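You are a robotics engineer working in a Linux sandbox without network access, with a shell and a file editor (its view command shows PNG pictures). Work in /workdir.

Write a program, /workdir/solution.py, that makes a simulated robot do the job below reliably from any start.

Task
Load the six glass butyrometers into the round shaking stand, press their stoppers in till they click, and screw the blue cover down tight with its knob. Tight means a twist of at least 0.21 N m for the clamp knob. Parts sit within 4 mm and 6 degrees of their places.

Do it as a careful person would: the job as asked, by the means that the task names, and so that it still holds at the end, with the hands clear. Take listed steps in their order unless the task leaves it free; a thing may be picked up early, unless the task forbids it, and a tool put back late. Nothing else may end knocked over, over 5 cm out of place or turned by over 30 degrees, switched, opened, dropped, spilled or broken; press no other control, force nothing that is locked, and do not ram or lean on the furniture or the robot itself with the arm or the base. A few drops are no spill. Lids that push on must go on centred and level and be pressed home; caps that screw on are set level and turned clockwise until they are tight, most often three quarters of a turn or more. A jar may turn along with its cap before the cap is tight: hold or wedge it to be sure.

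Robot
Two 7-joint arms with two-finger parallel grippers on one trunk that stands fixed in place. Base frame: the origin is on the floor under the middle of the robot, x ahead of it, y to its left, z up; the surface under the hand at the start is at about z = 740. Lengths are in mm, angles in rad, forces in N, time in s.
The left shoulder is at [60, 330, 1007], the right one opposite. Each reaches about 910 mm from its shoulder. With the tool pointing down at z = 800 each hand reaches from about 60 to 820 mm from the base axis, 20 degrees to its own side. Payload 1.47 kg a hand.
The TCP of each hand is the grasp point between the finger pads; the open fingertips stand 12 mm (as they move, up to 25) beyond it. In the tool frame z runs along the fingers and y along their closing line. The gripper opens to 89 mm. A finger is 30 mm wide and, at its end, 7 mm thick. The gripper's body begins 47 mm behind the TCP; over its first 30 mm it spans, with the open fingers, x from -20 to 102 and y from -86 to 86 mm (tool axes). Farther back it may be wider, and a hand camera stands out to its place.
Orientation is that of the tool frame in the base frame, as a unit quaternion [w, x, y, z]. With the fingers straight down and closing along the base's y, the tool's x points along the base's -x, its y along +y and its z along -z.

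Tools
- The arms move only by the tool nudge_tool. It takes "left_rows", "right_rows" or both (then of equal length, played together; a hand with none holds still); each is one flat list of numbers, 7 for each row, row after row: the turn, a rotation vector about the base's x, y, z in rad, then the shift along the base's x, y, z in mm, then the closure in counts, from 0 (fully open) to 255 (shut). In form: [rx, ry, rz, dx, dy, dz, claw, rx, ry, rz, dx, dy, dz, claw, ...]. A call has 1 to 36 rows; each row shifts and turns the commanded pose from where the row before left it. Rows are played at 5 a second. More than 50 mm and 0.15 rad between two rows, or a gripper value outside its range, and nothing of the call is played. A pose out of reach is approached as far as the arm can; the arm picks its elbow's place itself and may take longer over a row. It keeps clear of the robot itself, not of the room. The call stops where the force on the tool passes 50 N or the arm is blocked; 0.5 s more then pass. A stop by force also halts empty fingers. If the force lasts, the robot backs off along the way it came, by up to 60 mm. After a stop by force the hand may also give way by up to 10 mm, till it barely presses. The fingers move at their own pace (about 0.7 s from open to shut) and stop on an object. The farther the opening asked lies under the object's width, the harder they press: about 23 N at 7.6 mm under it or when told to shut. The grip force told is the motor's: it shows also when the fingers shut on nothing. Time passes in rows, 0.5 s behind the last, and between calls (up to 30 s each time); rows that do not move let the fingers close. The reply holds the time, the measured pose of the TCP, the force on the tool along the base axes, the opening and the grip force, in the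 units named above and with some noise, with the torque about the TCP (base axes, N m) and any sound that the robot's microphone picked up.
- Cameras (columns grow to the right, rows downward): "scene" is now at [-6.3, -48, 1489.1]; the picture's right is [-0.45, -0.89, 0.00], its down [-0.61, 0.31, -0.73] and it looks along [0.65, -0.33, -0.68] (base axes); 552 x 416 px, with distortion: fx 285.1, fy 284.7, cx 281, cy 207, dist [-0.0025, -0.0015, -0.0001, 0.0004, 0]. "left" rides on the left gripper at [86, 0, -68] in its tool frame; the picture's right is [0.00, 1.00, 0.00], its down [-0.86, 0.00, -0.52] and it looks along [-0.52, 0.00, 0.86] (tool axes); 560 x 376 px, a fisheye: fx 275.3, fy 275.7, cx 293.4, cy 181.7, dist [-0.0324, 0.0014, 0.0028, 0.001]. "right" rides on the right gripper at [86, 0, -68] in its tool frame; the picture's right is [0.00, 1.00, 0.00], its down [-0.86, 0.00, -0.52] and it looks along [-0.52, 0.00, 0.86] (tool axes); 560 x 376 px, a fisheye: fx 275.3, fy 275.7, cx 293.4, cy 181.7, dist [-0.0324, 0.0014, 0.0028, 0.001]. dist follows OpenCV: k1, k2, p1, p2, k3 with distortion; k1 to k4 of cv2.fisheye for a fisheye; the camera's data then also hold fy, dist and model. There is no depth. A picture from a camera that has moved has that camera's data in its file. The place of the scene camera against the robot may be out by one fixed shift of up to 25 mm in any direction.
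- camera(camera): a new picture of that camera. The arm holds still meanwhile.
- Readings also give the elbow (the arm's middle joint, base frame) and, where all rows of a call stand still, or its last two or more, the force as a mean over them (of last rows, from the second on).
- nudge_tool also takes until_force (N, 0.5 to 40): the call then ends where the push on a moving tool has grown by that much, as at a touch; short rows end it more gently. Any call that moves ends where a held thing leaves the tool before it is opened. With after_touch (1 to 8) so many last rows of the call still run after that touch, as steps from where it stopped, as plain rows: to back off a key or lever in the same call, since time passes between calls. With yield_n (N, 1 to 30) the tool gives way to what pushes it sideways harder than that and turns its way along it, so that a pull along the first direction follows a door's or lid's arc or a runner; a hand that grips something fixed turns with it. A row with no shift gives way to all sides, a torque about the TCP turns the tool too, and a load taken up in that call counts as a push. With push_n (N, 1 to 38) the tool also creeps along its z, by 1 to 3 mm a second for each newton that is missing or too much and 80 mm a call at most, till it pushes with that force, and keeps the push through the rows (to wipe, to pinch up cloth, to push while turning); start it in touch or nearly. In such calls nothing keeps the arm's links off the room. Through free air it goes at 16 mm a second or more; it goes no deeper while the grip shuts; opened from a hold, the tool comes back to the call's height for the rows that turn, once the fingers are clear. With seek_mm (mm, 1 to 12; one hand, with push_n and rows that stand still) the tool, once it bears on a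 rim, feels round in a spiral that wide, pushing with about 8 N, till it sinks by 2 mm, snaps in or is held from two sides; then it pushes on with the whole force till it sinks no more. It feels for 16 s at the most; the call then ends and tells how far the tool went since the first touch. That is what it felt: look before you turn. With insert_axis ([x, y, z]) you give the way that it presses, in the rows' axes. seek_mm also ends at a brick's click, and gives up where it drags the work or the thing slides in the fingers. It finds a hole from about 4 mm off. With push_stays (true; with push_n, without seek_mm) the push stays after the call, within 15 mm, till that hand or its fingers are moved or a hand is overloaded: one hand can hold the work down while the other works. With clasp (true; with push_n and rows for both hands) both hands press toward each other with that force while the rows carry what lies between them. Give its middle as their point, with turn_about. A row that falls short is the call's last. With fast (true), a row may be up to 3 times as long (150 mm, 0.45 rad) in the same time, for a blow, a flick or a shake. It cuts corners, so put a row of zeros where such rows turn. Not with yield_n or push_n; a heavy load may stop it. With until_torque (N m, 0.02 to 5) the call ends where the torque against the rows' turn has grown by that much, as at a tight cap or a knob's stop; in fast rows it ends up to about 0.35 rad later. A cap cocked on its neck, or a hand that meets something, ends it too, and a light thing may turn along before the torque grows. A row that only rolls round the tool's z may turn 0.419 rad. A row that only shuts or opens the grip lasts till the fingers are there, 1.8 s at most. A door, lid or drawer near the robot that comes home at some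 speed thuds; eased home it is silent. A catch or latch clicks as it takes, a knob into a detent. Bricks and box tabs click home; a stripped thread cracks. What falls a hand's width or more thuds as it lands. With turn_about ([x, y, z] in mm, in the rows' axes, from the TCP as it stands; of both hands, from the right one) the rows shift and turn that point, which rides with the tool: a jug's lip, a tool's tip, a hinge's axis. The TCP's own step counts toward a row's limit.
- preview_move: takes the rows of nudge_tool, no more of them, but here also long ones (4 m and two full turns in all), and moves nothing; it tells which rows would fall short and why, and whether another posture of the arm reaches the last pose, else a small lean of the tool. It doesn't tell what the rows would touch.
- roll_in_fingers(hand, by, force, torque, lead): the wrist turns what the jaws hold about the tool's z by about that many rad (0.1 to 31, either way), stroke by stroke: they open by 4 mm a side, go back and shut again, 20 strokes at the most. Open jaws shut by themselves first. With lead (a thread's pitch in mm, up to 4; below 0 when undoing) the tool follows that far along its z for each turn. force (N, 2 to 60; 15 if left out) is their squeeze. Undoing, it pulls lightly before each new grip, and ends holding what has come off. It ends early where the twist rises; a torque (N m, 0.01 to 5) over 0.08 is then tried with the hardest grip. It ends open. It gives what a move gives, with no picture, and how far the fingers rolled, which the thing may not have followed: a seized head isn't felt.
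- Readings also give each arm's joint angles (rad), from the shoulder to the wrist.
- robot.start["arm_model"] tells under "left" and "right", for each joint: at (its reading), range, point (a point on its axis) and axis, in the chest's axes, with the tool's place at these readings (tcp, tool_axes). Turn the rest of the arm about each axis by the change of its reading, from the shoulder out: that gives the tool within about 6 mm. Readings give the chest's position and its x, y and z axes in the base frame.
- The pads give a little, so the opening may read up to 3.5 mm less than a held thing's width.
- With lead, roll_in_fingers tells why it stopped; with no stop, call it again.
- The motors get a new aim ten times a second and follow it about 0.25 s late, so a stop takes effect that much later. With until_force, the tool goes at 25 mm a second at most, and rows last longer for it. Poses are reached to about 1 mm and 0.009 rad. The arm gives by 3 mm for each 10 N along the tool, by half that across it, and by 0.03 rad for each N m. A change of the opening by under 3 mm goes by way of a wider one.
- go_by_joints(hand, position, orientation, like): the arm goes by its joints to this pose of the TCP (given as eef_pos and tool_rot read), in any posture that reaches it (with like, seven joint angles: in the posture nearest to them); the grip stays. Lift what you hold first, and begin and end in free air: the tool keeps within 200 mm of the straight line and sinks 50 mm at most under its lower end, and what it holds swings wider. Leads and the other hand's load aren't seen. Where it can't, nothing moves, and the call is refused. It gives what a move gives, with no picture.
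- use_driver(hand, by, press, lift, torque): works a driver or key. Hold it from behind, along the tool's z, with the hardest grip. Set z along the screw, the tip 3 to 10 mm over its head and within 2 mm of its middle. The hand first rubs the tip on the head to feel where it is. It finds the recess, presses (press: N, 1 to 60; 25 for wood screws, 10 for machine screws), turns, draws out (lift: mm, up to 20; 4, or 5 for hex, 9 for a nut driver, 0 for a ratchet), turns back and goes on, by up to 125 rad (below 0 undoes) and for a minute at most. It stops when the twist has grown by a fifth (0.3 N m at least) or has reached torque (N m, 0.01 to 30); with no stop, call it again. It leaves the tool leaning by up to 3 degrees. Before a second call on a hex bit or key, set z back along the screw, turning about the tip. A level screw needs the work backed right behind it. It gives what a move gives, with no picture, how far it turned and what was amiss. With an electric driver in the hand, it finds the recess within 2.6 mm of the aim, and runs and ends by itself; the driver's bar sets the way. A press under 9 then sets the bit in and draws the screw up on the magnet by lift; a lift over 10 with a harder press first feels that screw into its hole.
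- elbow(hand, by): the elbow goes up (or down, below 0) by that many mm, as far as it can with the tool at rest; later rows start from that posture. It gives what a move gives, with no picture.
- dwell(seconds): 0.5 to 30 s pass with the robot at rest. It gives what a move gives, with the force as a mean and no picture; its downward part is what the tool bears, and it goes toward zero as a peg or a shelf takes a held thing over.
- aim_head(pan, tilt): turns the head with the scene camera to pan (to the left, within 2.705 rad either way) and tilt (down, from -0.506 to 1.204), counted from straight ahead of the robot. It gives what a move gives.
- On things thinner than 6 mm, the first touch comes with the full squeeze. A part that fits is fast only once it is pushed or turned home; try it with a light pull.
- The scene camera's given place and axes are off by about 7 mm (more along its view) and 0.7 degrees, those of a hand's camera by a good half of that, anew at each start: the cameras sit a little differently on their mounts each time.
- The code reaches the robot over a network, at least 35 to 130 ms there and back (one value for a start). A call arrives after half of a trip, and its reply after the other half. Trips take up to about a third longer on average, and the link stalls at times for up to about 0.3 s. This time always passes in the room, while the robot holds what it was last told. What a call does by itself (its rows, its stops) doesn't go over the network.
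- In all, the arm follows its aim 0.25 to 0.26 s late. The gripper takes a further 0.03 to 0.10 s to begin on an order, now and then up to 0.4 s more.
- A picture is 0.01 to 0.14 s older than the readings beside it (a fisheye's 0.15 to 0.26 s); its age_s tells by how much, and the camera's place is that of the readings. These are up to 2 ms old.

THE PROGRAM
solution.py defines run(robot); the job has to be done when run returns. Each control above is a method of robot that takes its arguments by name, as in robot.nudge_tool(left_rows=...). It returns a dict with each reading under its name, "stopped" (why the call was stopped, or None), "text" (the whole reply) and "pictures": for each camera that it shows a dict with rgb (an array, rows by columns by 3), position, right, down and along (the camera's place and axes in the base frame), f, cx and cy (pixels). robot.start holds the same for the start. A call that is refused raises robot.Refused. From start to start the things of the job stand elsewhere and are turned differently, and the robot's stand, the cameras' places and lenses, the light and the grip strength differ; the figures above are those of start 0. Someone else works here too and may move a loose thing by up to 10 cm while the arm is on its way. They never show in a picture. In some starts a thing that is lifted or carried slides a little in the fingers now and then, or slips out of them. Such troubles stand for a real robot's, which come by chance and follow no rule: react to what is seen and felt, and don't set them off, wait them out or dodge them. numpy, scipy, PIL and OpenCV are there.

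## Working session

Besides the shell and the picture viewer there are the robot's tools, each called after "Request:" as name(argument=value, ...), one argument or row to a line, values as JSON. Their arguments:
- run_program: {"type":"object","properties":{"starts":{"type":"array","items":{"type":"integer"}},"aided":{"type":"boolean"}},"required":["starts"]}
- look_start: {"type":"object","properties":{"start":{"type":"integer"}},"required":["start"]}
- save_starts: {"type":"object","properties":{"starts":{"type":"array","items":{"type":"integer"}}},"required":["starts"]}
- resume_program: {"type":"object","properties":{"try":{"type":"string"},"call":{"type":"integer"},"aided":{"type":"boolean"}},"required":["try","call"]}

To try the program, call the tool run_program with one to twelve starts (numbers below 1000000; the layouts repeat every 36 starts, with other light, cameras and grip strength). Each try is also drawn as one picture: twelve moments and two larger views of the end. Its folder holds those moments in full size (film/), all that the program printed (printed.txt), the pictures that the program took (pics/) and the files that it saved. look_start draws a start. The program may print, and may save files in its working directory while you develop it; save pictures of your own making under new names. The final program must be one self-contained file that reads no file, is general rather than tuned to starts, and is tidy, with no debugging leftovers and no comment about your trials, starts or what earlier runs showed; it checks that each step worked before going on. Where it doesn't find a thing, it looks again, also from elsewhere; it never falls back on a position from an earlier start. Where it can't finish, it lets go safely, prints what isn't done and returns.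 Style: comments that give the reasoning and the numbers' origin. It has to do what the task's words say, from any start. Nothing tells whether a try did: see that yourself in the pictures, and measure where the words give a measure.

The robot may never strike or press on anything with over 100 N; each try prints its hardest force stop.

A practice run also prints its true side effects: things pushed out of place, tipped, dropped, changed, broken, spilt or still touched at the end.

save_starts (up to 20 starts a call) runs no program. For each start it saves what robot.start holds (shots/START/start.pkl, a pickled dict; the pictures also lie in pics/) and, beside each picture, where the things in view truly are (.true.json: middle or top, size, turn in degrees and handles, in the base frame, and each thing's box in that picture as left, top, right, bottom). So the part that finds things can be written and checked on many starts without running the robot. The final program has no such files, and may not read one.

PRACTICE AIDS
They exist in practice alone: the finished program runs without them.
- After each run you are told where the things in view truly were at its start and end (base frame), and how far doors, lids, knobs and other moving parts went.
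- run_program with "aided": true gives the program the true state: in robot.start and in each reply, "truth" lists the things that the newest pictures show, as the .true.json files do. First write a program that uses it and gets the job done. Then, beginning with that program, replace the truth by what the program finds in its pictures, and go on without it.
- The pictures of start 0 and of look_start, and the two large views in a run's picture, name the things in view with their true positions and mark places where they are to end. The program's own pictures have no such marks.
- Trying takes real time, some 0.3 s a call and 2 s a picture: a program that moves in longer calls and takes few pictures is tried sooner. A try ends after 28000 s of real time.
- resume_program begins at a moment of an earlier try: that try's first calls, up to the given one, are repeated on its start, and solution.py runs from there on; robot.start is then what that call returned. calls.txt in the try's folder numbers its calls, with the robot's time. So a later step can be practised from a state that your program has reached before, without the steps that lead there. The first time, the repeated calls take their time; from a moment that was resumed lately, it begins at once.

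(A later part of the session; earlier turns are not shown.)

```bash
cd /workdir && sed -n 420,860p dev/main.py
```

```text
    They are held as complex numbers of twice their angle, which drops their sign.
    """
    turns = turn + np.radians(np.arange(-30, 30, 3))
    outlines = [stand_outline(np.array([0, 0, t]), holes) for t in turns]
    heights = np.fmax(outlines[0][:, 3], outlines[0][:, 4])
    offsets = grid((0, 0), 78, CELL, 0) @ [1, 1j, 0]
    scores = weight = 0
    for z in np.unique(heights):
        points = grid(middle, half, CELL, z)
        total = count = 0
        for view in views:
            tones, seen = view.sample(view.tone, points)
            dx, dy = np.gradient(cv2.GaussianBlur(tones, (0, 0), 0.8), axis=(0, 1))
            edge = ((dx + 1j * dy) ** 2).sum(2)
            total, count = total + seen * edge / (np.abs(edge) + 0.25), count + seen
        field = total / np.maximum(count, 1)
        matches = []
        for outline in outlines:
            rays = [(offsets - complex(x, y), r) for x, y, r in outline[heights == z, :3]]
            rings = sum(np.exp(-0.5 * ((np.abs(ray) - r) / 1.5) ** 2 + 2j * np.angle(ray)) for ray, r in rays)
            matches.append(cv2.filter2D(field.real, -1, rings.real) + cv2.filter2D(field.imag, -1, rings.imag))
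        scores, weight = scores + np.array(matches), weight + np.abs(rings).sum()
    return [np.array([*points[cell][:2], turns[scores[:, cell[0], cell[1]].argmax()]])
            for cell in peaks(scores.max(0) / weight, 0.1, 13)]


# Each of the two ways to trace a model in a view returns a function that gives
# points on the model's outline, and the outline's normals there in the picture.

def trace_circles(view, outline):
    middles = np.c_[outline[:, :2], np.fmax(outline[:, 3], outline[:, 4])]
    # A point for about every third pixel.
    counts = np.clip(2 * view.focal[0] * outline[:, 2] / np.linalg.norm(middles - view.eye, axis=1), 20, 120).astype(int)
    circle = np.repeat(np.arange(len(outline)), counts)
    angles = np.concatenate([np.arange(n) * 2 * np.pi / n for n in counts])
    outward = np.c_[np.cos(angles), np.sin(angles)]
    far = ((outline[circle, :2] + outline[circle, 2:3] * outward - view.eye[:2]) * outward).sum(1) > 0
    column = np.where(far, 3, 4)
    shown = np.isfinite(outline[circle, column])
    circle, outward, column = circle[shown], outward[shown], column[shown]

    def locate(rows):
        return np.c_[rows[circle, :2] + rows[circle, 2:3] * outward, rows[circle, column]]

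    onward = np.cross([0, 0, 0.1], np.c_[outward, np.zeros(len(outward))])
    return locate, unit(view.project(locate(outline) + onward) - view.project(locate(outline)))[:, ::-1] * [1, -1]


def trace_cylinders(view, rims):
    """A cylinder's outline is the hull of its two rims; where two overlap, neither shows an edge."""
    pixels = view.project(rims).astype(np.float32)
    hulls = [cv2.convexHull(points, returnPoints=False)[:, 0] for points in pixels]
    marks = []
    for k, hull in enumerate(hulls):
        for a, b in zip(hull, np.roll(hull, -1)):
            count = int(np.linalg.norm(pixels[k, b] - pixels[k, a]) / 3) + 1
            for share in (np.arange(count) + 0.5) / count:
                pixel = tuple(map(float, pixels[k, a] + share * (pixels[k, b] - pixels[k, a])))
                if all(cv2.pointPolygonTest(pixels[m, other], pixel, True) < -1 for m, other in enumerate(hulls) if m != k):
                    marks.append((k, a, b, share))
    k, a, b, share = map(np.array, zip(*marks))

    def locate(points):
        return points[k, a] + share[:, None] * (points[k, b] - points[k, a])

    return locate, unit(pixels[k, b] - pixels[k, a])[:, ::-1] * [1, -1]


def find_edges(view, points, normals, span):
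    """Look for the strongest edge within span pixels of each point, along its normal.

    Returns which points found one, the pixels found, and how many points were in sight.
    """
    pixels = view.project(points)
    steps = np.arange(-span - 0.5, span + 0.51, 0.25)
    probes = (pixels[:, None] + steps[:, None] * normals[:, None]).astype(np.float32)
    seen = cv2.remap(view.free, probes, None, cv2.INTER_NEAREST).min(1) > 0
    light = np.stack([map_coordinates(s, [probes[..., 1], probes[..., 0]], prefilter=False) for s in view.splines], -1)
    tones = light / (3 * (np.abs(light).mean(1, keepdims=True) + 8) ** (2 / 3))    # scaled like the square roots
    change = np.linalg.norm(tones[:, 4:] - tones[:, :-4], axis=-1)     # over one pixel
    peak = change.argmax(1)
    # The grain makes changes of up to about 0.3.
    good = seen & (peak > 0) & (peak < change.shape[1] - 1) & (change.max(1) > 0.45)
    peak = np.clip(peak, 1, change.shape[1] - 2)
    before, at, after = (change[np.arange(len(peak)), peak + i] for i in (-1, 0, 1))
    offsets = steps[peak + 2] + 0.25 * (before - after) / (2 * (before - 2 * at + after) - 1e-9)
    return good, pixels + normals * offsets[:, None], seen.sum()


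Fit = namedtuple("Fit", "values support seen")
# Support is the share of an outline that lies on edges.  Chance gives about 0.25,
# a round look-alike about 0.5, and the right thing in free sight over 0.8.
SURE = 0.62       # to tell what a thing is
STILL_THERE = 0.4  # to confirm a known thing that is partly hidden


def fit(views, model, guess, spans=(4, 2.5, 1.5), camera=None, trace=trace_circles):
    """Adjust the values of model(values) until its outline lies on the edges in the views.

    With camera, the last six values are that camera's mount.
    """
    def misses(values):
        if camera:
            camera.mount = values[-6:].copy()
        shape = model(values)
        return np.concatenate([((view.project(locate(shape)) - pixels) * normals).sum(1)[good]
                               for view, (locate, normals), (good, pixels, _) in zip(views, traces, edges)])

    values = np.array(guess, float)
    for span in spans:
        shape = model(values)
        traces = [trace(view, shape) for view in views]
        edges = [find_edges(view, locate(shape), normals, span) for view, (locate, normals) in zip(views, traces)]
        seen = sum(found[2] for found in edges)
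        if len(misses(values)) < len(values) + 8:
            return Fit(values, 0.0, seen)
        values = least_squares(misses, values, loss="cauchy", f_scale=span / 5, x_scale="jac", max_nfev=15).x
        remaining = misses(values)
    return Fit(values, (np.abs(remaining) < 0.8).sum() / max(seen, 20), seen)


# A kind of loose part: the height of its top where it waits, how far below that the
# fingertips go, its width between the pads, and the tilts of the tool that hold it well.
Kind = namedtuple("Kind", "name outline search top depth width tilts")
TUBE = Kind("butyrometer", tube_outline, search_tubes, TUBE_TOP, 20, 18, range(5, 31, 5))
STOPPER = Kind("stopper", stopper_outline, search_stoppers, TABLE + 32, 11, 19, range(10, 41, 5))
COVER = Kind("cover", cover_outline, search_cover, TABLE + COVER_HEIGHT, 19, 31, range(10, 61, 5))
KNOB = Kind("knob", knob_outline, search_knob, TABLE + KNOB_HEIGHT, 16, 32, range(0, 61, 5))


def fit_part(views, kind, guess, top=None):
    return fit(views, lambda xy: kind.outline(*xy, top or kind.top), guess)


def finger_middle(views):
    """Where along the tool's y the fingers meet, which may be 2 mm off the TCP as read.

    The open fingers are dark in every view and mirror each other about that place.
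    """
    view = views[0]
    backdrop = np.percentile([v.log[..., 1] for v in views], 80, axis=0).astype(np.float32)
    y, z = np.meshgrid(view.opening / 2 + np.arange(-22, 25, 0.2), np.arange(-10, 30.0))

    def finger(side, middle):
        # Their outlines lie about 10 mm behind the middle of the pads.
        return view.sample(backdrop, view.p + np.stack([np.full_like(y, -10), middle + side * y, z], -1) @ view.R.T)[0]

    dark, bright = np.percentile(finger(1, 0), [20, 80])
    low, high = 0.7 * dark + 0.3 * bright, 0.3 * dark + 0.7 * bright
    return min(np.arange(-3, 3, 0.05),
               key=lambda m: np.abs(ramp(finger(1, m), low, high) - ramp(finger(-1, m), low, high)).mean())


def pocket_turn(view, near):
    """The turn of the six dark pockets in the cover's underside, whose middle is near that point."""
    for xy in search_discs([view], near, 130, blue, near[2], 66, 80)[:1]:
        found = fit([view], lambda v: underside_outline(*v), [*xy, near[2]], (6, 4, 2.5, 1.5))
        x, y, z = found.values
        radius, angle = np.meshgrid(HOLE_CIRCLE + np.arange(-9, 10), np.radians(np.arange(360)), indexing="ij")
        points = np.stack([x + radius * np.cos(angle), y + radius * np.sin(angle), np.full_like(angle, z)], -1)
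        shade = -view.sample(view.log[..., 2], points)[0].mean(0)
        sixfold = (shade * np.exp(6j * angle[0])).mean()
        # A pure sixfold wave would give 0.71 of the spread.
        if found.support > STILL_THERE and abs(sixfold) > 0.4 * shade.std():
            return np.angle(sixfold) / 6
    raise Trouble("the pockets under the cover can't be made out")


# ---------------------------------------------------------------- moving

class Hand:
    """One arm and its gripper, with its latest readings."""

    def __init__(self, robot, side):
        self.robot, self.side = robot, side
        self.camera = Camera()
        self.claw = 0.0
        self.clicked = False      # whether a click was heard since this was last cleared
        self.read(robot.start)

    def read(self, reply):
        w, x, y, z = reply[self.side + "_tool_rot"]
        self.p = np.array(reply[self.side + "_eef_pos"], float)
        self.R = Rotation.from_quat([x, y, z, w]).as_matrix()
        self.opening = reply[self.side + "_grip_width"]
        self.last_joint = reply[self.side + "_joint angles"][6]
        self.clicked |= "snap" in reply["text"] or "click" in reply["text"]
        return reply

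    def rows(self, shift, turn=(0, 0, 0), step=45):
        """Equal rows, within the limits of 50 mm and 0.15 rad each."""
        count = max(1, int(np.ceil(max(np.linalg.norm(shift) / step, np.linalg.norm(turn) / 0.14))))
        return [[*np.divide(turn, count), *np.divide(shift, count), self.claw]] * count

    def play(self, rows, **options):
        """Play rows; returns why they were stopped, or None."""
        for first in range(0, len(rows), 36):
            flat = [float(value) for row in rows[first:first + 36] for value in row]
            stopped = self.read(self.robot.nudge_tool(**{self.side + "_rows": flat}, **options))["stopped"]
            if stopped:
                return stopped
        return None

    def move(self, rows):
        stopped = self.play(rows)
        if stopped:
            raise Trouble(stopped)

    def follow(self, points, step=45):
        self.move([row for a, b in zip([self.p, *points], points) for row in self.rows(b - a, step=step)])

    def go(self, p, R, step=45):
        """Straight to a pose.  Rows that fall short don't stop a call, so the readings must tell."""
        for attempt in range(4):
            shift, turn = p - self.p, Rotation.from_matrix(R @ self.R.T).as_rotvec()
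            far, askew = np.linalg.norm(shift), np.linalg.norm(turn)
            if attempt and far < 4 and askew < (0.009 if attempt < 3 else 0.02):
                return
            if attempt == 3 or (attempt and (far > 25 or askew > 0.05)):
                break
            self.move(self.rows(shift, turn * (askew > 0.008), step))   # the wrist ignores smaller turns
        raise Trouble("the %s hand doesn't get to its place" % self.side)

    def travel(self, p, R, height=CRUISE):
        """Up to height, across and down, keeping within reach, which shrinks with height."""
        def column(foot, orientation):
            levels = np.linspace(foot[2], height, int(abs(height - foot[2]) // 45) + 2)[1:]
            return [within_reach([*foot[:2], z], orientation) for z in levels if height > foot[2] + 3]

        self.follow(column(self.p, self.R))
        down = column(p, R)[::-1] + [p]
        self.go(down[0], R)
        if len(down) > 1:
            self.follow(down[1:])
            self.go(p, R)

    def settle(self, target, offset=(0, 0, 0), tolerance=0.6):
        """Bring the point at offset in the tool frame onto target, closer than one move does."""
        for _ in range(6):
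            error = target - (self.p + self.R @ offset)
            if np.hypot(*error[:2]) < tolerance and abs(error[2]) < 1.2:
                return
            self.move(self.rows(error))

    def wind_to(self, angle):
        """Roll the tool until the last joint reads this angle; the arms count it in opposite senses."""
        model = self.robot.start["arm_model"][self.side]
        sense = np.dot(model["axis"][6], model["tool_axes"][2])
        self.move(self.rows([0, 0, 0], self.R[:, 2] * sense * (angle - self.last_joint)))

    def rise(self, by, step=25):
        self.move(self.rows([0, 0, by], step=step))

    def sink(self, by, step, force):
        """Go down until the push has grown by force; returns whether it did."""
        return self.play(self.rows([0, 0, -by], step=step), until_force=force) is not None

    def seek(self, width, force):
        """Feel round for a hole under the load and press it in."""
        self.play(self.rows([0, 0, 0]) * 2, push_n=force, seek_mm=width, insert_axis=[0, 0, -1])

    def aim_opening(self, opening):
        self.claw = 255 * (1 - min(opening / FULL_OPENING, 1))

    def set_opening(self, opening):
        self.aim_opening(opening)
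        self.move(self.rows([0, 0, 0]) * 2)

    def look(self):
        # A picture is up to 0.26 s older than the pose that comes with it, so rest first.
        self.read(self.robot.dwell(seconds=0.5))
        picture = self.robot.camera(camera=self.side)["pictures"][self.side]
        return View(picture, self.camera, self.p, self.R, self.opening)

    def look_at(self, target, azimuth, tilt, distance):
        """Look with target 10 degrees above the picture's middle, where the fingers don't hide it."""
        R = lean(azimuth, tilt)
        sight = np.radians(31.2 - 10)     # the camera's axis is 31.2 degrees off the tool's
        p = target - R @ (distance * np.array([-np.sin(sight), 0, np.cos(sight)]) + Camera.PLACE)
        p[2] = max(p[2], CRUISE + 5)
        self.travel(within_reach(p, R), R)
        return self.look()


# ---------------------------------------------------------------- the job

# Rounds of poses (TCP, azimuth) that look straight down on the work area from well
# above the stand.  A later round is only taken if something is still missing.
SURVEYS = [[((470, -470, 1130), -30), ((560, -350, 1130), -30), ((640, -230, 1120), -30)],
           [((640, -110, 1090), 10), ((720, -330, 1090), -20), ((600, -560, 1090), -60)],
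           [((430, -620, 1090), -80), ((450, -380, 1090), 20), ((520, -200, 1090), -70)]]
SURVEY_TILT = 31
# Looks at the stand (azimuth, tilt, distance), varied enough to fix all six errors of the mount.
CALIBRATION = [(-10, 30, 260), (45, 15, 270), (20, 50, 300), (-55, 45, 300), (-100, 15, 270), (-50, 5, 330)]
# Where the cover's hub is shown to the left camera: in free air between the arms.
SHOW_PLACE = np.array([540.0, -70.0, 1190.0])
TUBE_CARRY = PLATE + TUBE_LENGTH + 16     # a tube's top, with its tip clear of rack and plate
PATIENCE = 5                              # failures in a row before giving up

# What the fingers hold: its kind, the middle of its top in the tool frame, and the
# place and tool orientation of its pick-up.
Load = namedtuple("Load", "kind offset origin orientation")


class Job:
    def __init__(self, robot):
        self.robot = robot
        self.hand, self.helper = Hand(robot, "right"), Hand(robot, "left")
        self.calibrated = False
        self.grip_middle = np.zeros(3)    # where the fingers meet, in the tool frame
        self.fixtures = None              # racks and trays as balls
        self.bare = None                  # places with bare table around them
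        self.stand = None                 # x, y, turn
        self.loose = {}                   # kind: places of the parts that still wait
        self.load = None
        self.holes = [EMPTY] * 6
        self.unclicked = set()            # holes whose stopper sits in the neck but hasn't clicked
        self.covered = self.knob_on = self.tight = False

    def run(self):
        failures, surveyed = 0, False
        while not self.tight and failures < PATIENCE:
            try:
                if not surveyed:
                    self.survey()
                    surveyed = True
                self.next_step()()
                failures = 0
            except (Trouble, self.robot.Refused) as trouble:
                print("Trouble:", trouble)
                failures, surveyed = failures + 1, False
                self.free_hand()
        self.withdraw()
        self.report()

    def next_step(self):
        if EMPTY in self.holes:
            return self.load_tube
        if self.unclicked:
            return self.press_stopper
        if LOADED in self.holes:
            return self.fit_stopper
        if not self.covered:
            return self.fit_cover
        return self.tighten_knob if self.knob_on else self.set_knob

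    def wanted(self):
        """How many parts of each kind are still to be put in."""
        return {TUBE: self.holes.count(EMPTY), STOPPER: 6 - self.holes.count(STOPPERED),
                COVER: int(not self.covered), KNOB: int(not self.knob_on)}

    def report(self):
        if self.tight:
            print("Done: six butyrometers loaded and stoppered, the cover on and its knob tight.")
            return
        left = ["%d %s(s) to put in" % (count, kind.name) for kind, count in self.wanted().items() if count]
        left += ["%d stopper(s) to press home" % len(self.unclicked)] * bool(self.unclicked)
        print("Not done:", ", ".join(left + ["the knob to tighten"]) + ".")

    # ------------------------------------------------------------ finding things

    def survey(self):
        """Find the stand and the parts that still wait, looking from more places while any is missing."""
        hand = self.hand
        if not self.calibrated:
            self.take_posts()
        hand.follow([within_reach([*hand.p[:2], max(hand.p[2], CRUISE)], hand.R)])
        hand.aim_opening(FULL_OPENING)
        views, stand = [], None
        for poses in SURVEYS:
            for p, azimuth in poses:
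                hand.travel(np.array(p, float), lean(azimuth, SURVEY_TILT))
                views.append(hand.look())
            hand.camera.cast = colour_cast(views)
            stand = self.find_stand(views)
            if stand is None:
                continue
            self.stand = stand
            if not self.calibrated:
                views = self.calibrate(views)
            self.loose = self.find_parts(views)
            if all(len(self.loose[kind]) == count for kind, count in self.wanted().items()):
                break
        if stand is None:
            raise Trouble("the stand is not to be seen")
        self.map_table(views)

    def take_posts(self):
        """Turn the right camera away from the robot, and point the left one up at SHOW_PLACE.

        The left wrist first unwinds to where the swing needs it; the way points keep
        both hands high and apart.
        """
        helper = self.helper
        helper.wind_to(-1)
        helper.go(np.array([520.0, 260, 1100]), lean(60, 0))
        helper.go(SHOW_PLACE + [0, 140, -120], lean(90, -120))
        self.hand.travel(np.array([400.0, -430, 1120]), lean(-90, 0))

    def stand_model(self, stand):
        return stand_outline(stand, self.holes)

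    def find_stand(self, views):
        turn = 0.0 if self.stand is None else self.stand[2]
        if self.covered:    # the cover hides the stand, but is centred on it
            fits = [fit_part(views, COVER, xy, COVER_HOME)
                    for xy in search_cover(views, WORK_MIDDLE, WORK_HALF, COVER_HOME)[:3]]
            fits = [found._replace(values=np.append(found.values, turn)) for found in fits]
        elif self.calibrated:
            fits = [fit(views, self.stand_model, guess)
                    for guess in search_stand(views, WORK_MIDDLE, WORK_HALF, self.holes, turn)[:5]]
        else:               # the views still disagree, so each must confirm it by itself
            fits = []
            for guess in search_stand(views, WORK_MIDDLE, WORK_HALF, self.holes, turn)[:2]:
                single = [self.stand_in(view, guess) for view in views]
                fits.append(sorted(single, key=lambda found: found.support)[-2])
        best = max(fits, key=lambda found: found.support, default=None)
        return best.values if best and best.support > STILL_THERE else None

    def stand_in(self, view, near):
        """The stand's pose as one view has it."""
        guesses = search_stand([view], near, 110, self.holes, near[2])
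        return fit([view], self.stand_model, guesses[0] if guesses else near)

    def calibrate(self, views):
        """Fit the camera's mount, which is off by several mm, so that all views agree."""
        hand, camera = self.hand, self.hand.camera
        camera.mount = np.zeros(6)
        views = views + [hand.look_at(np.array([*self.stand[:2], PLATE]), *look) for look in CALIBRATION]

        def holes_in(view, stand):
            return view.project(np.c_[hole_places(stand), np.full(6, PLATE)])

        singles = [(view, self.stand_in(view, self.stand)) for view in views]
        sightings = [(view, holes_in(view, found.values)) for view, found in singles if found.support > STILL_THERE]

        def misses(values):
            camera.mount = values[3:].copy()
            usual = camera.mount / [4, 4, 4, 0.007, 0.007, 0.007]     # the stated size of its errors
            return np.concatenate([(holes_in(view, values) - seen).ravel() for view, seen in sightings] + [usual])
```

```bash
cd /workdir && sed -n 860,1277p dev/main.py
```

```text
        rough = least_squares(misses, [*self.stand, *camera.mount], loss="cauchy", f_scale=2, x_scale="jac").x
        misses(rough)
        self.stand = fit(views, self.stand_model, rough, (3, 2, 1.5), camera).values[:3]

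        # The other parts lie at other distances and angles, which tells a shift from a turn.
        parts = [(kind, xy) for kind, places in self.find_parts(views).items() for xy in places]

        def scene(values):
            places = values[3:-6].reshape(-1, 2)
            return np.vstack([self.stand_model(values)] + [k.outline(*xy, k.top) for (k, _), xy in zip(parts, places)])

        guess = np.concatenate([self.stand, *[xy for _, xy in parts], camera.mount])
        self.stand = fit(views, scene, guess, (2, 1.5), camera).values[:3]
        checks = [fit([view], self.stand_model, self.stand, (1.5,)) for view in views]
        if sum(c.support > SURE and np.linalg.norm((c.values - self.stand)[:2]) < 1.5 for c in checks) < len(views) - 2:
            raise Trouble("the views of the stand don't agree")
        for view in views:
            view.mask_hand()
        self.grip_middle[1] = finger_middle(views)
        self.calibrated = True
        return views

    def find_parts(self, views):
        loose = {}
        for kind, count in self.wanted().items():
            guesses = kind.search(views, WORK_MIDDLE, WORK_HALF) if count else []
            guesses = [xy for xy in guesses if np.linalg.norm(xy - self.stand[:2]) > 75]   # not those in the stand
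            loose[kind] = places = []
            for found in sorted((fit_part(views, kind, xy) for xy in guesses[:count + 14]), key=lambda f: -f.support):
                new = all(np.linalg.norm(found.values - xy) > 15 for xy in places)
                if found.support > SURE and new and len(places) < count:
                    places.append(found.values)
        return loose

    def map_table(self, views):
        """Note where the table is bare, and where racks and trays are: they stay when their parts leave."""
        points = grid(WORK_MIDDLE, WORK_HALF, 4, TABLE)
        clearance = 4 * distance_transform_edt(top_view(views, green, points) > 0.75)
        self.bare = points[::4, ::4, :2][clearance[::4, ::4] > 35]    # the knob's radius and as much again
        holders = ([rod(xy, 26, TABLE, TABLE + 134) for xy in self.loose[TUBE]]
                   + [rod(xy, 24, TABLE + 9, TABLE + 9) for xy in self.loose[STOPPER]])
        self.fixtures = np.vstack(holders + ([] if self.fixtures is None else [self.fixtures]))

    def follow_stand(self, view):
        """Update the stand's pose from a close view."""
        if self.covered:
            found = fit_part([view], COVER, self.stand[:2], COVER_HOME)
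        else:
            found = fit([view], self.stand_model, self.stand)
        if found.support < STILL_THERE or np.linalg.norm(found.values[:2] - self.stand[:2]) > 5:
            raise Trouble("the stand is not where it was")
        self.stand[:len(found.values)] = found.values

    def check_stand(self, view):
        """Notice from a passing view, if it shows enough of it, that the stand was moved."""
        found = fit([view], self.stand_model, self.stand)
        if found.seen > 100 and (found.support < 0.3 or np.linalg.norm(found.values[:2] - self.stand[:2]) > 6):
            raise Trouble("the stand is not where it was")

    def nearest_loose(self, kind):
        if not self.loose[kind]:
            raise Trouble("no %s is to be seen" % kind.name)
        return min(self.loose[kind], key=lambda xy: np.linalg.norm(xy - self.stand[:2]))

    def spot(self, xy, tip, rise):
        """A Spot with all known obstacles, except those on its own axis."""
        balls = [self.fixtures, rod(self.stand, 8, PLATE, POST_TOP), rod(self.stand, 4, POST_TOP, STUD_TOP),
                 hoop(self.stand, 68, PLATE - 3, 5), hoop(self.stand, 68, TABLE + 3, 7)]
        balls += [rod(place, 11, PLATE, STOPPER_HOME if held == STOPPERED else TUBE_TOP)
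                  for place, held in zip(hole_places(self.stand), self.holes) if held != EMPTY]
        balls += [rod(place, 11, PLATE, TUBE_TOP) for place in self.loose[TUBE]]
        balls += [rod(place, 16, TABLE + 8, TABLE + COVER_HEIGHT) for place in self.loose[COVER] + self.loose[KNOB]]
        balls += [hoop(place, 64, TABLE + 1, 8) for place in self.loose[COVER] if np.linalg.norm(place - xy) > 10]
        if self.covered:
            balls.append(hoop(self.stand, 68, COVER_HOME - 22, 8))
        balls = np.vstack(balls)
        return Spot(xy, tip, rise, balls[np.linalg.norm(balls[:, :2] - xy, axis=1) > 10])

    # ------------------------------------------------------------ handling

    def pick(self, kind, xy, R):
        """Look at the part from just above, grip it and lift it a little."""
        hand = self.hand

        def grasp():
            return grasp_point(xy, kind.top - kind.depth, R) - R @ self.grip_middle

        hand.aim_opening(kind.width + 16)
        hand.travel(grasp() + [0, 0, 45], R)
        view = hand.look()
        guesses = [guess for guess in kind.search([view], xy, 100) if np.linalg.norm(guess - xy) < 10]
        fits = [fit_part([view], kind, guess) for guess in [xy, *guesses[:2]]]
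        fits = [found for found in fits if np.linalg.norm(found.values - xy) < 10]
        best = max(fits, key=lambda found: found.support, default=None)
        if best is None or best.support < STILL_THERE:
            raise Trouble("the %s is not where it was" % kind.name)
        others = [place for place in self.loose[kind] if np.linalg.norm(place - xy) > 10]
        xy = best.values
        hand.settle(grasp() + [0, 0, 22], tolerance=1.0)    # the fingertips are still over its top
        if hand.sink(22, 5, 6):
            raise Trouble("the fingers met something beside the %s" % kind.name)
        hand.settle(grasp(), tolerance=0.8)
        hand.set_opening(0)
        offset = hand.R.T @ (np.array([*xy, kind.top]) - hand.p)
        offset[1] = self.grip_middle[1]                     # the fingers have centred it
        self.load = Load(kind, offset, xy, R)
        self.loose[kind] = others
        self.check_grip()
        hand.rise(25, step=10)
        self.check_grip()

    def holding(self):
        return self.load is not None and abs(self.hand.opening - self.load.kind.width) < 5

    def check_grip(self):
        if not self.holding():
            raise Trouble("the %s is not in the fingers" % self.load.kind.name)

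    def load_top(self):
        return self.hand.p + self.hand.R @ self.load.offset

    def carry(self, xy, top, R, height=CRUISE):
        self.hand.travel(np.array([*xy[:2], top]) - R @ self.load.offset, R, height)
        self.check_grip()

    def carry_tube(self, xy, R):
        """A tube hangs lower than the tops of the others and the post, so it must go round them."""
        hand, offset = self.hand, self.load.offset
        start = self.load_top()[:2]
        standing = self.loose[TUBE] + [p for p, held in zip(hole_places(self.stand), self.holes) if held != EMPTY]
        posts = np.array([[*self.stand[:2], 8]] + [[*place, 12] for place in standing])
        halfway = Rotation.from_matrix([hand.R, R]).mean().as_matrix()

        def tcp(place, orientation):
            return np.array([*place, TUBE_CARRY]) - orientation @ offset

        via = detour(start, xy, posts, lambda place: spare_reach(tcp(place, halfway), halfway) > 8)
        hand.go(tcp(via, halfway), halfway, step=25)
        hand.go(tcp(xy, R), R, step=25)
        self.check_grip()

    def measure_load(self, view):
        """Follow a slide in the fingers.  The cover's wide rim tells its whole place; of the
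        small parts too little shows for more than the height, the way they slide."""
        outline, top = self.load.kind.outline, self.load_top()
        if self.load.kind is COVER:
            found = fit([view], lambda point: outline(*point), top, (12, 6, 3, 1.5))
        else:
            found = fit([view], lambda z: outline(*top[:2], *z), top[2:], (12, 6, 3, 1.5))
        if found.support > STILL_THERE:
            top[-len(found.values):] = found.values
            self.load = self.load._replace(offset=self.hand.R.T @ (top - self.hand.p))
        return found.support > STILL_THERE

    def align(self, xy, top):
        self.hand.settle(np.array([*xy[:2], top]), self.load.offset)

    def lower(self, top, step, force):
        """Lower the load until its top is at this height or it bears; returns whether it bears."""
        touched = self.hand.sink(max(self.load_top()[2] - top, step), step, force)
        self.check_grip()
        return touched

    def lower_tube(self, xy):
        """Into a hole, stopping to centre it anew before its wide body and its tip arrive."""
        self.align(xy, TUBE_CARRY)
        if not self.lower(TUBE_TOP + 38, 5, 5):
            self.align(xy, TUBE_TOP + 38)
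            if not self.lower(TUBE_TOP + 8, 3, 5):
                self.lower(TUBE_TOP - 6, 1, 4)
        return self.load_top()[2] - TUBE_TOP

    def release(self, clear_by=40):
        self.hand.set_opening(self.load.kind.width + 14)
        self.load = None
        self.hand.rise(clear_by)

    def set_down(self, xy, R):
        """Stand the load on the table, or in its tray or rack, and let go."""
        kind = self.load.kind
        if kind is TUBE:
            if np.linalg.norm(self.load_top()[:2] - xy) > 8:
                self.hand.rise(TUBE_CARRY - self.load_top()[2])
                self.carry_tube(xy, R)
            if self.lower_tube(xy) > 60:      # not yet deep enough for the rack to hold it
                raise Trouble("the butyrometer doesn't go back into its rack")
        else:
            self.hand.rise(20)                # straight off the stud, if it is on it
            self.carry(xy, kind.top + 20, R, CRUISE + 20 * (kind is COVER))
            self.align(xy, kind.top + 16)
            self.lower(kind.top - 6, 1.5, 3)
        self.release()
        self.loose[kind].append(xy)

    def free_hand(self):
        """After trouble: put back what the hand holds, and get clear."""
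        hand = self.hand
        for _ in range(2):
            try:
                if self.holding():
                    self.set_down(self.load.origin, self.load.orientation)
            except (Trouble, self.robot.Refused) as trouble:
                print("Trouble while putting back:", trouble)
        if self.holding():                    # the last resort: let go on whatever lies below
            hand.sink(self.load_top()[2] - TABLE, 5, 3)
        self.load = None
        hand.aim_opening(hand.opening + 14 if hand.claw == 255 else hand.opening)
        hand.play(hand.rows([0, 0, 0]) * 2 + hand.rows([0, 0, np.clip(CRUISE - hand.p[2], 0, 30)], step=15))

    def withdraw(self):
        """Up and back towards the shoulder, clear of everything."""
        hand = self.hand
        try:
            hand.travel(within_reach([*(0.7 * hand.p + 0.3 * SHOULDER)[:2], CRUISE + 60], hand.R), hand.R)
        except (Trouble, self.robot.Refused) as trouble:
            print("Trouble while withdrawing:", trouble)

    # ------------------------------------------------------------ the steps

    def load_tube(self):
        """Nearest tube into the farthest hole, so that neither is in the way of those that follow."""
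        hand, tube = self.hand, self.nearest_loose(TUBE)
        places, racks = hole_places(self.stand), np.mean(self.loose[TUBE], 0)
        hole = max((i for i in range(6) if self.holes[i] == EMPTY), key=lambda i: np.linalg.norm(places[i] - racks))
        spots = [self.spot(xy, TUBE_TOP - TUBE.depth, TUBE_CARRY - TUBE_TOP) for xy in (tube, places[hole])]
        at_rack, at_stand = choose_leans(spots, TUBE.width + 14, TUBE.tilts)
        self.pick(TUBE, tube, at_rack)
        hand.rise(TUBE_CARRY - self.load_top()[2])
        self.check_stand(hand.look())
        self.check_grip()
        self.carry_tube(places[hole], at_stand)
        self.follow_stand(hand.look())
        # It must come to bear at its proper depth, give or take a slide in the fingers.
        if not -4 < self.lower_tube(hole_places(self.stand)[hole]) < 8:
            raise Trouble("the butyrometer doesn't go down into the stand")
        self.holes[hole] = LOADED
        self.release()

    def fit_stopper(self):
        hand, stopper = self.hand, self.nearest_loose(STOPPER)
        places = hole_places(self.stand)
        hole = max((i for i in range(6) if self.holes[i] == LOADED), key=lambda i: np.linalg.norm(places[i] - SHOULDER[:2]))
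        spots = [self.spot(stopper, STOPPER.top - STOPPER.depth, 45),
                 self.spot(places[hole], STOPPER_HOME - STOPPER.depth, 75)]
        at_tray, at_stand = choose_leans(spots, STOPPER.width + 14, STOPPER.tilts)
        self.pick(STOPPER, stopper, at_tray)
        self.carry(places[hole], STUD_TOP + STOPPER_LENGTH + 9, at_stand)
        view = hand.look()
        self.follow_stand(view)
        self.measure_load(view)
        neck = hole_places(self.stand)[hole]
        hand.clicked = False
        for gap in (8, 2.5):      # between its plug and the neck
            self.align(neck, TUBE_TOP + STOPPER_LENGTH + gap)
        self.lower(STOPPER_HOME - 10, 2, 8)       # the click takes less than 8 N
        if not hand.clicked:
            hand.seek(4, 12)
        if not hand.clicked and self.load_top()[2] > STOPPER_HOME + 8:
            raise Trouble("the stopper doesn't find the neck")
        # Once it is in the neck it stays there: pulling at it would lift the tube.
        self.holes[hole] = STOPPERED
        if not hand.clicked:
            self.unclicked.add(hole)
        self.release()

    def press_stopper(self):
        """Press a stopper that hasn't clicked with the tip of the shut fingers."""
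        hand, hole = self.hand, min(self.unclicked)
        xy = hole_places(self.stand)[hole]
        R, = choose_leans([self.spot(xy, STOPPER_HOME, 45)], 0, STOPPER.tilts)
        tip = self.grip_middle + [-0.7 * FINGER_HALF_WIDTH, 0, FINGERTIP]     # near their lowest edge
        hand.aim_opening(0)
        hand.travel(np.array([*xy, STOPPER_HOME + 25]) - R @ tip, R)
        hand.clicked = False
        hand.sink(35, 2, 22)
        hand.rise(35)
        # Without a click even under 22 N, it must have been home already; its height tells.
        if not hand.clicked and self.stopper_heights()[hole] > STOPPER_HOME + 1.5:
            raise Trouble("a stopper doesn't click in")
        self.unclicked.discard(hole)

    def stopper_heights(self):
        """Look at the stand from two sides, update its pose and measure the top of each stopper."""
        self.hand.aim_opening(FULL_OPENING)
        views = [self.hand.look_at(np.array([*self.stand[:2], STOPPER_HOME]), *look)
                 for look in ((20, 45, 220), (-50, 10, 220))]
        found = fit(views, self.stand_model, self.stand)
        if found.support < STILL_THERE:
            raise Trouble("the stand is not where it was")
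        self.stand = found.values
        fits = [fit(views, lambda point: stopper_outline(*point), [*xy, STOPPER_HOME], (8, 4, 2, 1.5))
                for xy in hole_places(self.stand)]
        return np.array([f.values[2] if f.support > STILL_THERE else np.inf for f in fits])

    def fit_cover(self):
        """The pockets under the cover must meet the stoppers, so its turn is read from below."""
        hand = self.hand
        proud = np.flatnonzero(self.stopper_heights() > STOPPER_HOME + 2.5)
        if len(proud):
            self.unclicked.update(proud)
            raise Trouble("not all stoppers are home")
        cover = self.nearest_loose(COVER)
        R, = choose_leans([self.spot(cover, COVER.top - COVER.depth, 250)], COVER.width + 14, COVER.tilts)
        self.pick(COVER, cover, R)
        facing = Rotation.from_rotvec([0, 0, -np.arctan2(R[1, 0], R[0, 0])]).as_matrix() @ R     # azimuth 0
        self.carry(SHOW_PLACE, SHOW_PLACE[2], facing, CRUISE + 20)
        view = hand.look()
        self.measure_load(view)
        pockets = hand.R.T @ self.level(pocket_turn(self.helper.look(), self.load_top() - [0, 0, COVER_HEIGHT]))
        self.check_stand(view)

        def matched(extra=0.0):
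            """The tool's orientation that has a pocket over each stopper, at an azimuth of -45 to 15 degrees."""
            x, y, _ = facing @ pockets
            turn = (self.stand[2] - np.arctan2(y, x) + np.pi / 4) % (np.pi / 3) - np.pi / 4
            return Rotation.from_rotvec([0, 0, turn + extra]).as_matrix() @ facing

        self.carry(self.stand, STUD_TOP + COVER_HEIGHT + 20, matched())
        if not self.measure_load(hand.look()):
            raise Trouble("the cover can't be made out in the fingers")
        self.thread_on(STUD_TOP + COVER_HEIGHT, COVER_HOME + 8, COVER_HOME - 7)
        # The pockets have 1 mm of play, or about 1 degree; try to either side if it rests on the stoppers.
        for extra in np.radians([1.5, -1.5, 3, -3, 4.5, -4.5, np.nan]):
            self.measure_load(hand.look())
            if self.load_top()[2] < COVER_HOME + 2.5:
                break
            if np.isnan(extra):
                raise Trouble("the cover doesn't settle on the stoppers")
            hand.go(np.array([*self.stand[:2], COVER_HOME + 10]) - matched(extra) @ self.load.offset, matched(extra))
            self.lower(COVER_HOME - 7, 1, 8)
        self.covered = True
        self.release()
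        if abs(self.height_of(COVER, COVER_HOME) - COVER_HOME) > 3:
            raise Trouble("the cover doesn't lie as it should")

    @staticmethod
    def level(angle):
        return np.array([np.cos(angle), np.sin(angle), 0])

    def thread_on(self, meets, enough, aim):
        """Lower the load over the stud, which it meets at one height of its top, until that is under enough."""
        self.align(self.stand, meets + 3)
        for attempt in range(4):
            # 7 N passes the chamfers; the stand isn't fixed, so it takes no more at a time.
            self.lower(aim, 1.5, 7)
            if self.load_top()[2] < enough:
                return
            if self.load_top()[2] > meets - 6 and attempt < 2:
                self.hand.seek(3, 9)
        raise Trouble("the %s doesn't go over the stud" % self.load.kind.name)

    def height_of(self, kind, top):
        """The height of a part's top on the stand's axis, from where the hand is."""
        found = fit([self.hand.look()], lambda point: kind.outline(*point), [*self.stand[:2], top], (10, 5, 2.5, 1.5))
        if found.support < STILL_THERE or np.linalg.norm(found.values[:2] - self.stand[:2]) > 5:
            raise Trouble("the %s is not to be seen on the stand" % kind.name)
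        return found.values[2]

    def set_knob(self):
        """Turning needs the tool upright on the knob.  Out of upright reach, it is fetched nearer first."""
        hand, knob = self.hand, self.nearest_loose(KNOB)
        tip, opening = KNOB.top - KNOB.depth, KNOB.width + 16

        def upright_ease(xy):
            spot = self.spot(xy, tip, 50)
            return max(ease(spot, opening, lean(azimuth, 0)) for azimuth in (-60, -20, 20))

        if upright_ease(knob) < 0.5:
            nearby = sorted((xy for xy in self.bare if spare_reach(np.array([*xy, tip + 75]), lean(0, 0)) > 25),
                            key=lambda xy: np.linalg.norm(xy - knob))
            place = next((xy for xy in nearby if upright_ease(xy) > 1), None)
            if place is None:
                raise Trouble("there is no free place to take the knob upright")
            fetch, put = choose_leans([self.spot(xy, tip, 50) for xy in (knob, place)], opening, KNOB.tilts)
            self.pick(KNOB, knob, fetch)
            self.set_down(place, put)
            knob = place
        R, = choose_leans([self.spot(knob, tip, 50)], opening, [0])
        self.pick(KNOB, knob, R)
        self.carry(self.stand, STUD_TOP + KNOB_HEIGHT + 8, R, CRUISE - 5)
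        view = hand.look()
        self.follow_stand(view)
        self.measure_load(view)
        self.thread_on(STUD_TOP + KNOB_HEIGHT, KNOB_SET + 2.5, KNOB_SET - 6)
        # The first strokes follow at once, in the grip that holds it level.
        self.knob_on, self.load = True, None
        self.screw_down()

    def tighten_knob(self):
        """Take up the turning again after an interruption."""
        hand, R = self.hand, lean(-20, 0)
        hand.aim_opening(KNOB.width + 16)
        hand.travel(grasp_point(self.stand, KNOB_SET + 6, R), R)
        top = self.height_of(KNOB, (KNOB_SET + KNOB_HOME) / 2)
        hand.settle(grasp_point(self.stand, top - KNOB.depth, R))
        self.screw_down()

    def screw_down(self):
        """Turn clockwise until the twist is reached, and see that the knob is down on the hub by then."""
        hand = self.hand
        wound = hand.last_joint
        # Six turns take it home, and a call makes two to three.
        for _ in range(5):
            reply = hand.read(self.robot.roll_in_fingers(hand="right", by=25, lead=THREAD_PITCH, torque=TWIST))
            if reply["stopped"]:
                break
        hand.set_opening(KNOB.width + 16)
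        hand.rise(25, step=15)
        hand.wind_to(wound)
        top = self.height_of(KNOB, KNOB_HOME)
        if "torque asked for" not in reply["text"] or top > KNOB_HOME + 2.5:
            raise Trouble("the knob is not yet tight")
        self.tight = True


def run(robot):
    Job(robot).run()
```

```bash
cd /workdir && cat dev/rp.py dev/wrap.py dev/mk.sh dev/ev.py dev/s1.py dev/x1.py; ls runs | tail -70
```

```text
# helpers to read the wrapper's logs
import pickle,cv2,numpy as np,sys,glob
sys.path.insert(0,'/workdir/dev')
from logs import sheet
from scipy.spatial.transform import Rotation
np.set_printoptions(suppress=True,linewidth=220,precision=2)
def rawlog(run):
    L=pickle.load(open(f'/workdir/runs/{run}/log.pkl','rb'))
    for n,kw,r,tag in L:
        for p in r['pictures'].values(): p['rgb']=cv2.imdecode(p['rgb'],1)
    return L
def shots(run):
    L=rawlog(run); out=[]; last=None
    for i,(n,kw,r,tag) in enumerate(L):
        if n=='camera':
            s=kw['camera']; w,x,y,z=last[s+'_tool_rot']; w2,x2,y2,z2=last['right_tool_rot']
            out.append(dict(i=i,tag=tag,side=s,pic=r['pictures'][s],p=np.array(last[s+'_eef_pos']),R=Rotation.from_quat([x,y,z,w]).as_matrix(),w=last[s+'_grip_width'],truth=r.get('truth'),rp=np.array(last['right_eef_pos']),rR=Rotation.from_quat([x2,y2,z2,w2]).as_matrix()))
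        else: last=r
    return out
class Replay:
    class Refused(Exception): pass
    def __init__(s,L): s.L=L; s.i=0; s.start=L[0][2]
    def __getattr__(s,n):
        def call(**kw):
            s.i+=1
            assert s.L[s.i][0]==n,(s.i,n,s.L[s.i][0]); return s.L[s.i][2]
        return call
def calibrated(run):
    import main,re
    t=[l for l in open(f'/workdir/runs/{run}/out.txt') if '= calibrate' in l][-1]
    v=[np.array(x.split(),float) for x in re.findall(r'\[([-\d\. e]+)\]',t)[-3:]]
    cam=main.Camera(); cam.mount=np.r_[v[0],v[1]/1000]; S=shots(run)
    for s in S: s['cam']=cam if s['side']=='right' else main.Camera()
    cam.cast=main.colour_cast([mk(s) for s in S[:3]]); return S
def mk(s):
    import main
    return main.View(s['pic'],s['cam'],s['p'],s['R'],s['w'])


# ======== development wrapper (not part of the program) ========
import pickle as _pk, traceback as _tb, builtins as _bi, time as _time
np.set_printoptions(suppress=True, linewidth=200, precision=1)
_OUT = open('out.txt', 'w'); _LOG = []; _ST = dict(n=0, t=0, truth=None, depth=0, tag='')
def _say(*a):
    _bi.print('[%d %.0f]' % (_ST['n'], _ST['t']), ' ' * _ST['depth'], *a, file=_OUT); _OUT.flush()
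def print(*a):
    _say('!!!', *a); _bi.print('[%d]' % _ST['n'], *a)
class _Rec:
    def __init__(s, r): s._r = r; s.start = r.start; s.Refused = r.Refused; _LOG.append(('start', {}, s.pack(r.start), ''))
    def pack(s, r):
        r = dict(r); r['pictures'] = {c: {k: (cv2.imencode('.png', v)[1] if k == 'rgb' else v) for k, v in p.items()} for c, p in (r.get('pictures') or {}).items()}
        return r
    def __getattr__(s, name):
        f = getattr(s._r, name)
        def call(**kw):
            _ST['n'] += 1
            try: r = f(**kw)
            except s.Refused as e: _say('REFUSED', name, str(e)[:200]); raise
            _ST['t'] = r.get('t', _ST['t']) or _ST['t']
            if name == 'camera': _ST['truth'] = r.get('truth')
            _LOG.append((name, kw, s.pack(r), _ST['tag']))
            txt = r['text']; heard = [l for l in txt.split('\n') if 'heard' in l]
            if r.get('stopped') or heard or name == 'roll_in_fingers' or 'seek_mm' in kw:
                _say('   >', name, {k: v for k, v in kw.items() if 'rows' not in k}, '|', (r.get('stopped') or '').split(';')[0].replace('the force on the tool changed by as much as was asked','touch').replace('stopped in ','').replace(' (right hand)',''), '|', heard, 'F', r.get('right_force'), 'z', r.get('right_eef_pos'), [l[:200] for l in txt.split('\n') if not l.startswith(('t:', 'left_', 'right_', 'chest', 'head', 'stopped', 'heard'))] if name == 'roll_in_fingers' or 'seek_mm' in kw else '')
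            r = dict(r); r.pop('truth', None)
            return r
        return call
def _fmt(v):
    if isinstance(v, Kind): return v.name
    if isinstance(v, View): return 'view'
    if isinstance(v, np.ndarray) and v.shape == (3, 3): return 'R(az%.0f,t%.0f)' % (np.degrees(np.arctan2(v[1, 0], v[0, 0])), np.degrees(np.arccos(np.clip(-v[2, 2], -1, 1))))
    if isinstance(v, Fit): return 'Fit(%s %.2f %d)' % (v.values[:3], v.support, v.seen)
    if isinstance(v, (list, tuple)): return '[%d]' % len(v)
    if isinstance(v, dict): return str({_fmt(k): np.round(x).tolist() for k, x in v.items()})
    if isinstance(v, (float, np.floating)): return '%.1f' % v
    return str(v)
_NAME = {'butyrometer': 'butyrometer', 'stopper': 'rubber stopper', 'cover': 'stand cover', 'knob': 'clamp knob'}
def _near(name, p):
    T = [t for t in (_ST['truth'] or []) if t['name'] == name]
    return min(T, key=lambda t: np.linalg.norm(np.array(t['centre'])[:len(p)] - p)) if T else None
def _trace(cls, name):
    f = getattr(cls, name)
    def g(self, *a, **k):
        _say(name, *[_fmt(x) for x in a]); _ST['depth'] += 1; old = _ST['tag']; _ST['tag'] = old + '/' + name
        try: r = f(self, *a, **k)
        finally: _ST['depth'] -= 1; _ST['tag'] = old
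        extra = []
        if name in ('pick', 'measure_load', 'lower', 'thread_on', 'align', 'carry', 'carry_tube') and self.load:
            top = self.load_top(); extra = ['top', top, 'w', self.hand.opening]
            if name == 'measure_load':
                t = _near(_NAME[self.load.kind.name], top)
                if t: extra += ['TRUE', t['centre'], t['foot_top_z'], 'tilt', t['tilt'], 'yaw', t['yaw']]
        if name in ('follow_stand', 'calibrate', 'stopper_heights', 'survey'):
            extra = ['stand', self.stand[:2], '%.1f' % np.degrees(self.stand[2])]; t = _near('shaking stand', self.stand[:2])
            if t: extra += ['TRUE', t['centre'][:2], t['yaw']]
        if name == 'calibrate': extra += [self.hand.camera.mount[:3], 1000 * self.hand.camera.mount[3:], self.grip_middle]
        if r is not None or extra: _say(' =', name, _fmt(r), *extra)
        return r
    setattr(cls, name, g)
for _n in ('survey take_posts find_stand calibrate find_parts follow_stand check_stand pick carry carry_tube measure_load lower lower_tube set_down free_hand withdraw '
           'load_tube fit_stopper press_stopper stopper_heights fit_cover thread_on height_of set_knob tighten_knob screw_down').split():
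    if hasattr(Job, _n): _trace(Job, _n)
_fit = fit
def fit(views, *a, **k):
    r = _fit(views, *a, **k)
    if 'survey' not in _ST['tag']: _say('  fit', _fmt(r))
    return r
_pt = pocket_turn
def pocket_turn(*a):
    r = _pt(*a); _say('  pocket', np.degrees(r).round(2)); return r
_run = run
def run(robot):
    try: _run(_Rec(robot))
    except BaseException: _say(_tb.format_exc()); _bi.print(_tb.format_exc()[-600:])
    finally: _pk.dump(_LOG, open('log.pkl', 'wb'))
cat dev/main.py dev/wrap.py $1 > solution.py; python -B -c "import solution"; rm -f out.txt; date
from rp import *
import re
for run in sorted(glob.glob('/workdir/runs/'+sys.argv[1]+'*'),key=lambda r:(r.split('/')[-1][:3],int(r.split('start')[-1]))):
    L=pickle.load(open(run+'/log.pkl','rb')); seen={}; out=[]
    for i,(n,kw,r,tag) in enumerate(L):
        for t in r.get('truth') or []:
            k=t['name']
            if k in('shaking stand','stand cover','clamp knob'):
                if k in seen and np.linalg.norm(np.subtract(t['centre'],seen[k][1]['centre']))>6 and t['foot_top_z'][0]<742 and seen[k][1]['foot_top_z'][0]<742:
                    out.append('MOVED %s %d..%d %s %s->%s yaw %d->%d hand %s'%(k,seen[k][0],i,tag,seen[k][1]['centre'][:2],t['centre'][:2],seen[k][1]['yaw'],t['yaw'],r.get('right_eef_pos')))
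                seen[k]=(i,t)
    txt=open(run+'/out.txt').read().split('\n')
    for l in txt:
        if '!!!' in l and 'Done' not in l: out.append(l[:110])
        if 'seek_mm' in l: out.append('seek '+l.split(']')[0]+'] '+l.split('|')[1][:40]+l.split('|')[2][:30]+' '+l[-24:])
        m=re.search(r'= measure_load (\w+) top \[(.*?)\] w (\S+) TRUE \[(.*?)\] \[(.*?)\] tilt (\d+)',l)
        if m:
            top=np.array(m[2].split(),float); ft=np.array(m[5].split(','),float); c=np.array(m[4].split(','),float)
            if m[1]=='False' or int(m[6])>2 or abs(top[2]-ft[1])>2.5 or np.linalg.norm(top[:2]-c[:2])>3: out.append('load '+l.split(']')[0]+'] %s w%s err %s tilt %s'%(m[1],m[3],(top-[*c[:2],ft[1]]).round(1),m[6]))
        m=re.search(r'= lower_tube (\S+)',l)
        if m and abs(float(m[1]))>1.8: out.append(l.strip())
    print(run.split('/')[-1],'Done' if 'Done:' in '\n'.join(txt) else 'FAILED'); [print('    ',o) for o in out]
from rp import *; from main import *; import time
def frame_of(axis): return Rotation.align_vectors([axis],[[0,0,1]])[0].as_matrix()
def rims(profile,top,axis):
    a=np.linspace(0,2*np.pi,24,endpoint=False); u=unit(np.cross(axis,[0.8,0.5,0.33])); ring=np.outer(np.cos(a),u)+np.outer(np.sin(a),np.cross(axis,u))
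    return np.array([np.vstack([top+r*ring-d*axis for d in ds]) for r,*ds in profile])
def draw(v,R,k=4):
    loc,n=trace_cylinders(v,R); return v.project(loc(R))
if __name__=='__main__':
  ims=[]
  for run in ('021_start1','021_start5','021_start23'):
    S=calibrated(run); V=[mk(s) for s in S[-3:]]
    for t in S[-3]['truth']:
        if t['name']!='rubber stopper': continue
        c=np.array(t['centre']); res=[]; t0=time.time()
        for tilt in (0,35,65,90,180):
            for h in range(0,360,30 if 0<tilt<180 else 360):
                ax=lean(h,tilt)[:,2]*-1
                model=lambda x:rims([(10,0,13.5),(6.5,13.5,26)],x[:3]+13*unit(x[3:]),unit(x[3:]))
                f=fit(V,model,np.r_[c+[1.5,-1.5,2],ax],(5,2.5,1.5),trace=trace_cylinders); res.append(f)
        res.sort(key=lambda f:-f.support); f=res[0]; ax=unit(f.values[3:]); other=[g for g in res if unit(g.values[3:])@ax<0.9]
        m2=lambda x:rims([(x[6],0,x[7]),(x[8],x[7],x[9])],x[:3]+13*unit(x[3:6]),unit(x[3:6]))
        g=fit(V,m2,np.r_[f.values,10,13.5,6.5,26],(2,1.5),trace=trace_cylinders)
        print(run,c,t['tilt'],'|',f.values[:3]-c,'%.0f sup %.2f other %.2f n %d'%(np.degrees(np.arccos(ax[2])),f.support,other[0].support,len(res)-len(other)),g.values[6:],'%.2f %.1fs'%(g.support,time.time()-t0))

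def _run(robot):
    J = Job(robot); h = J.hand; J.survey()
    rng = np.random.default_rng(int(abs(J.stand[0] * 100)))
    def drop(kind, xy, rise):
        try:
            R, = choose_leans([J.spot(xy, kind.top - kind.depth, 60)], kind.width + 14, kind.tilts)
            J.pick(kind, xy, R)
            h.play(h.rows([0, 0, rise], step=25) if rise > 1 else h.rows([0, 0, 0]))
            h.aim_opening(kind.width + 7); h.play(h.rows([0, 0, 50], step=25) + h.rows([0, 0, 0]) * 6)
        except Trouble as e: _say('trouble', e); h.aim_opening(kind.width + 14); h.play(h.rows([0, 0, 40]))
        J.load = None; h.look(); t = _near(_NAME[kind.name], xy)
        _say('DROP', kind.name, 25 + rise, t and (np.array(t['centre'][:2]) - xy, t['centre'][2], t['foot_top_z'], t['tilt']))
    for kind in (STOPPER, KNOB, COVER, TUBE):
        for xy in list(J.loose[kind]): drop(kind, xy, int(rng.uniform(-8, 30)))
    h.aim_opening(89)
    for poses in SURVEYS:
        for p, az in poses: h.travel(np.array(p, float), lean(az, SURVEY_TILT)); h.look()
    for target in ([525, -530, 880], [700, -190, 760]):
        for look in ((-10, 25, 260), (50, 20, 260), (-80, 20, 260)):
            try: h.look_at(np.array(target, float), *look)
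            except Trouble as e: _say(e)
003_start0
004_start0
005_start0
006_start0
007_start0
008_start0
009_start0
010_start0
011_start0
012_start0
013_start1
013_start2
013_start3
014_start14
014_start15
014_start20
014_start25
014_start28
014_start4
014_start7
014_start8
015_start14
015_start15
015_start20
015_start4
015_start7
015_start8
016_start14
016_start15
016_start20
016_start7
017_start1
018_start1
019_start1
019_start5
019_start6
019_start9
020_start10
020_start11
020_start12
020_start13
020_start16
020_start17
020_start18
020_start19
020_start21
020_start22
020_start23
020_start24
021_start1
021_start11
021_start23
021_start5
022_start23
023_start23
```

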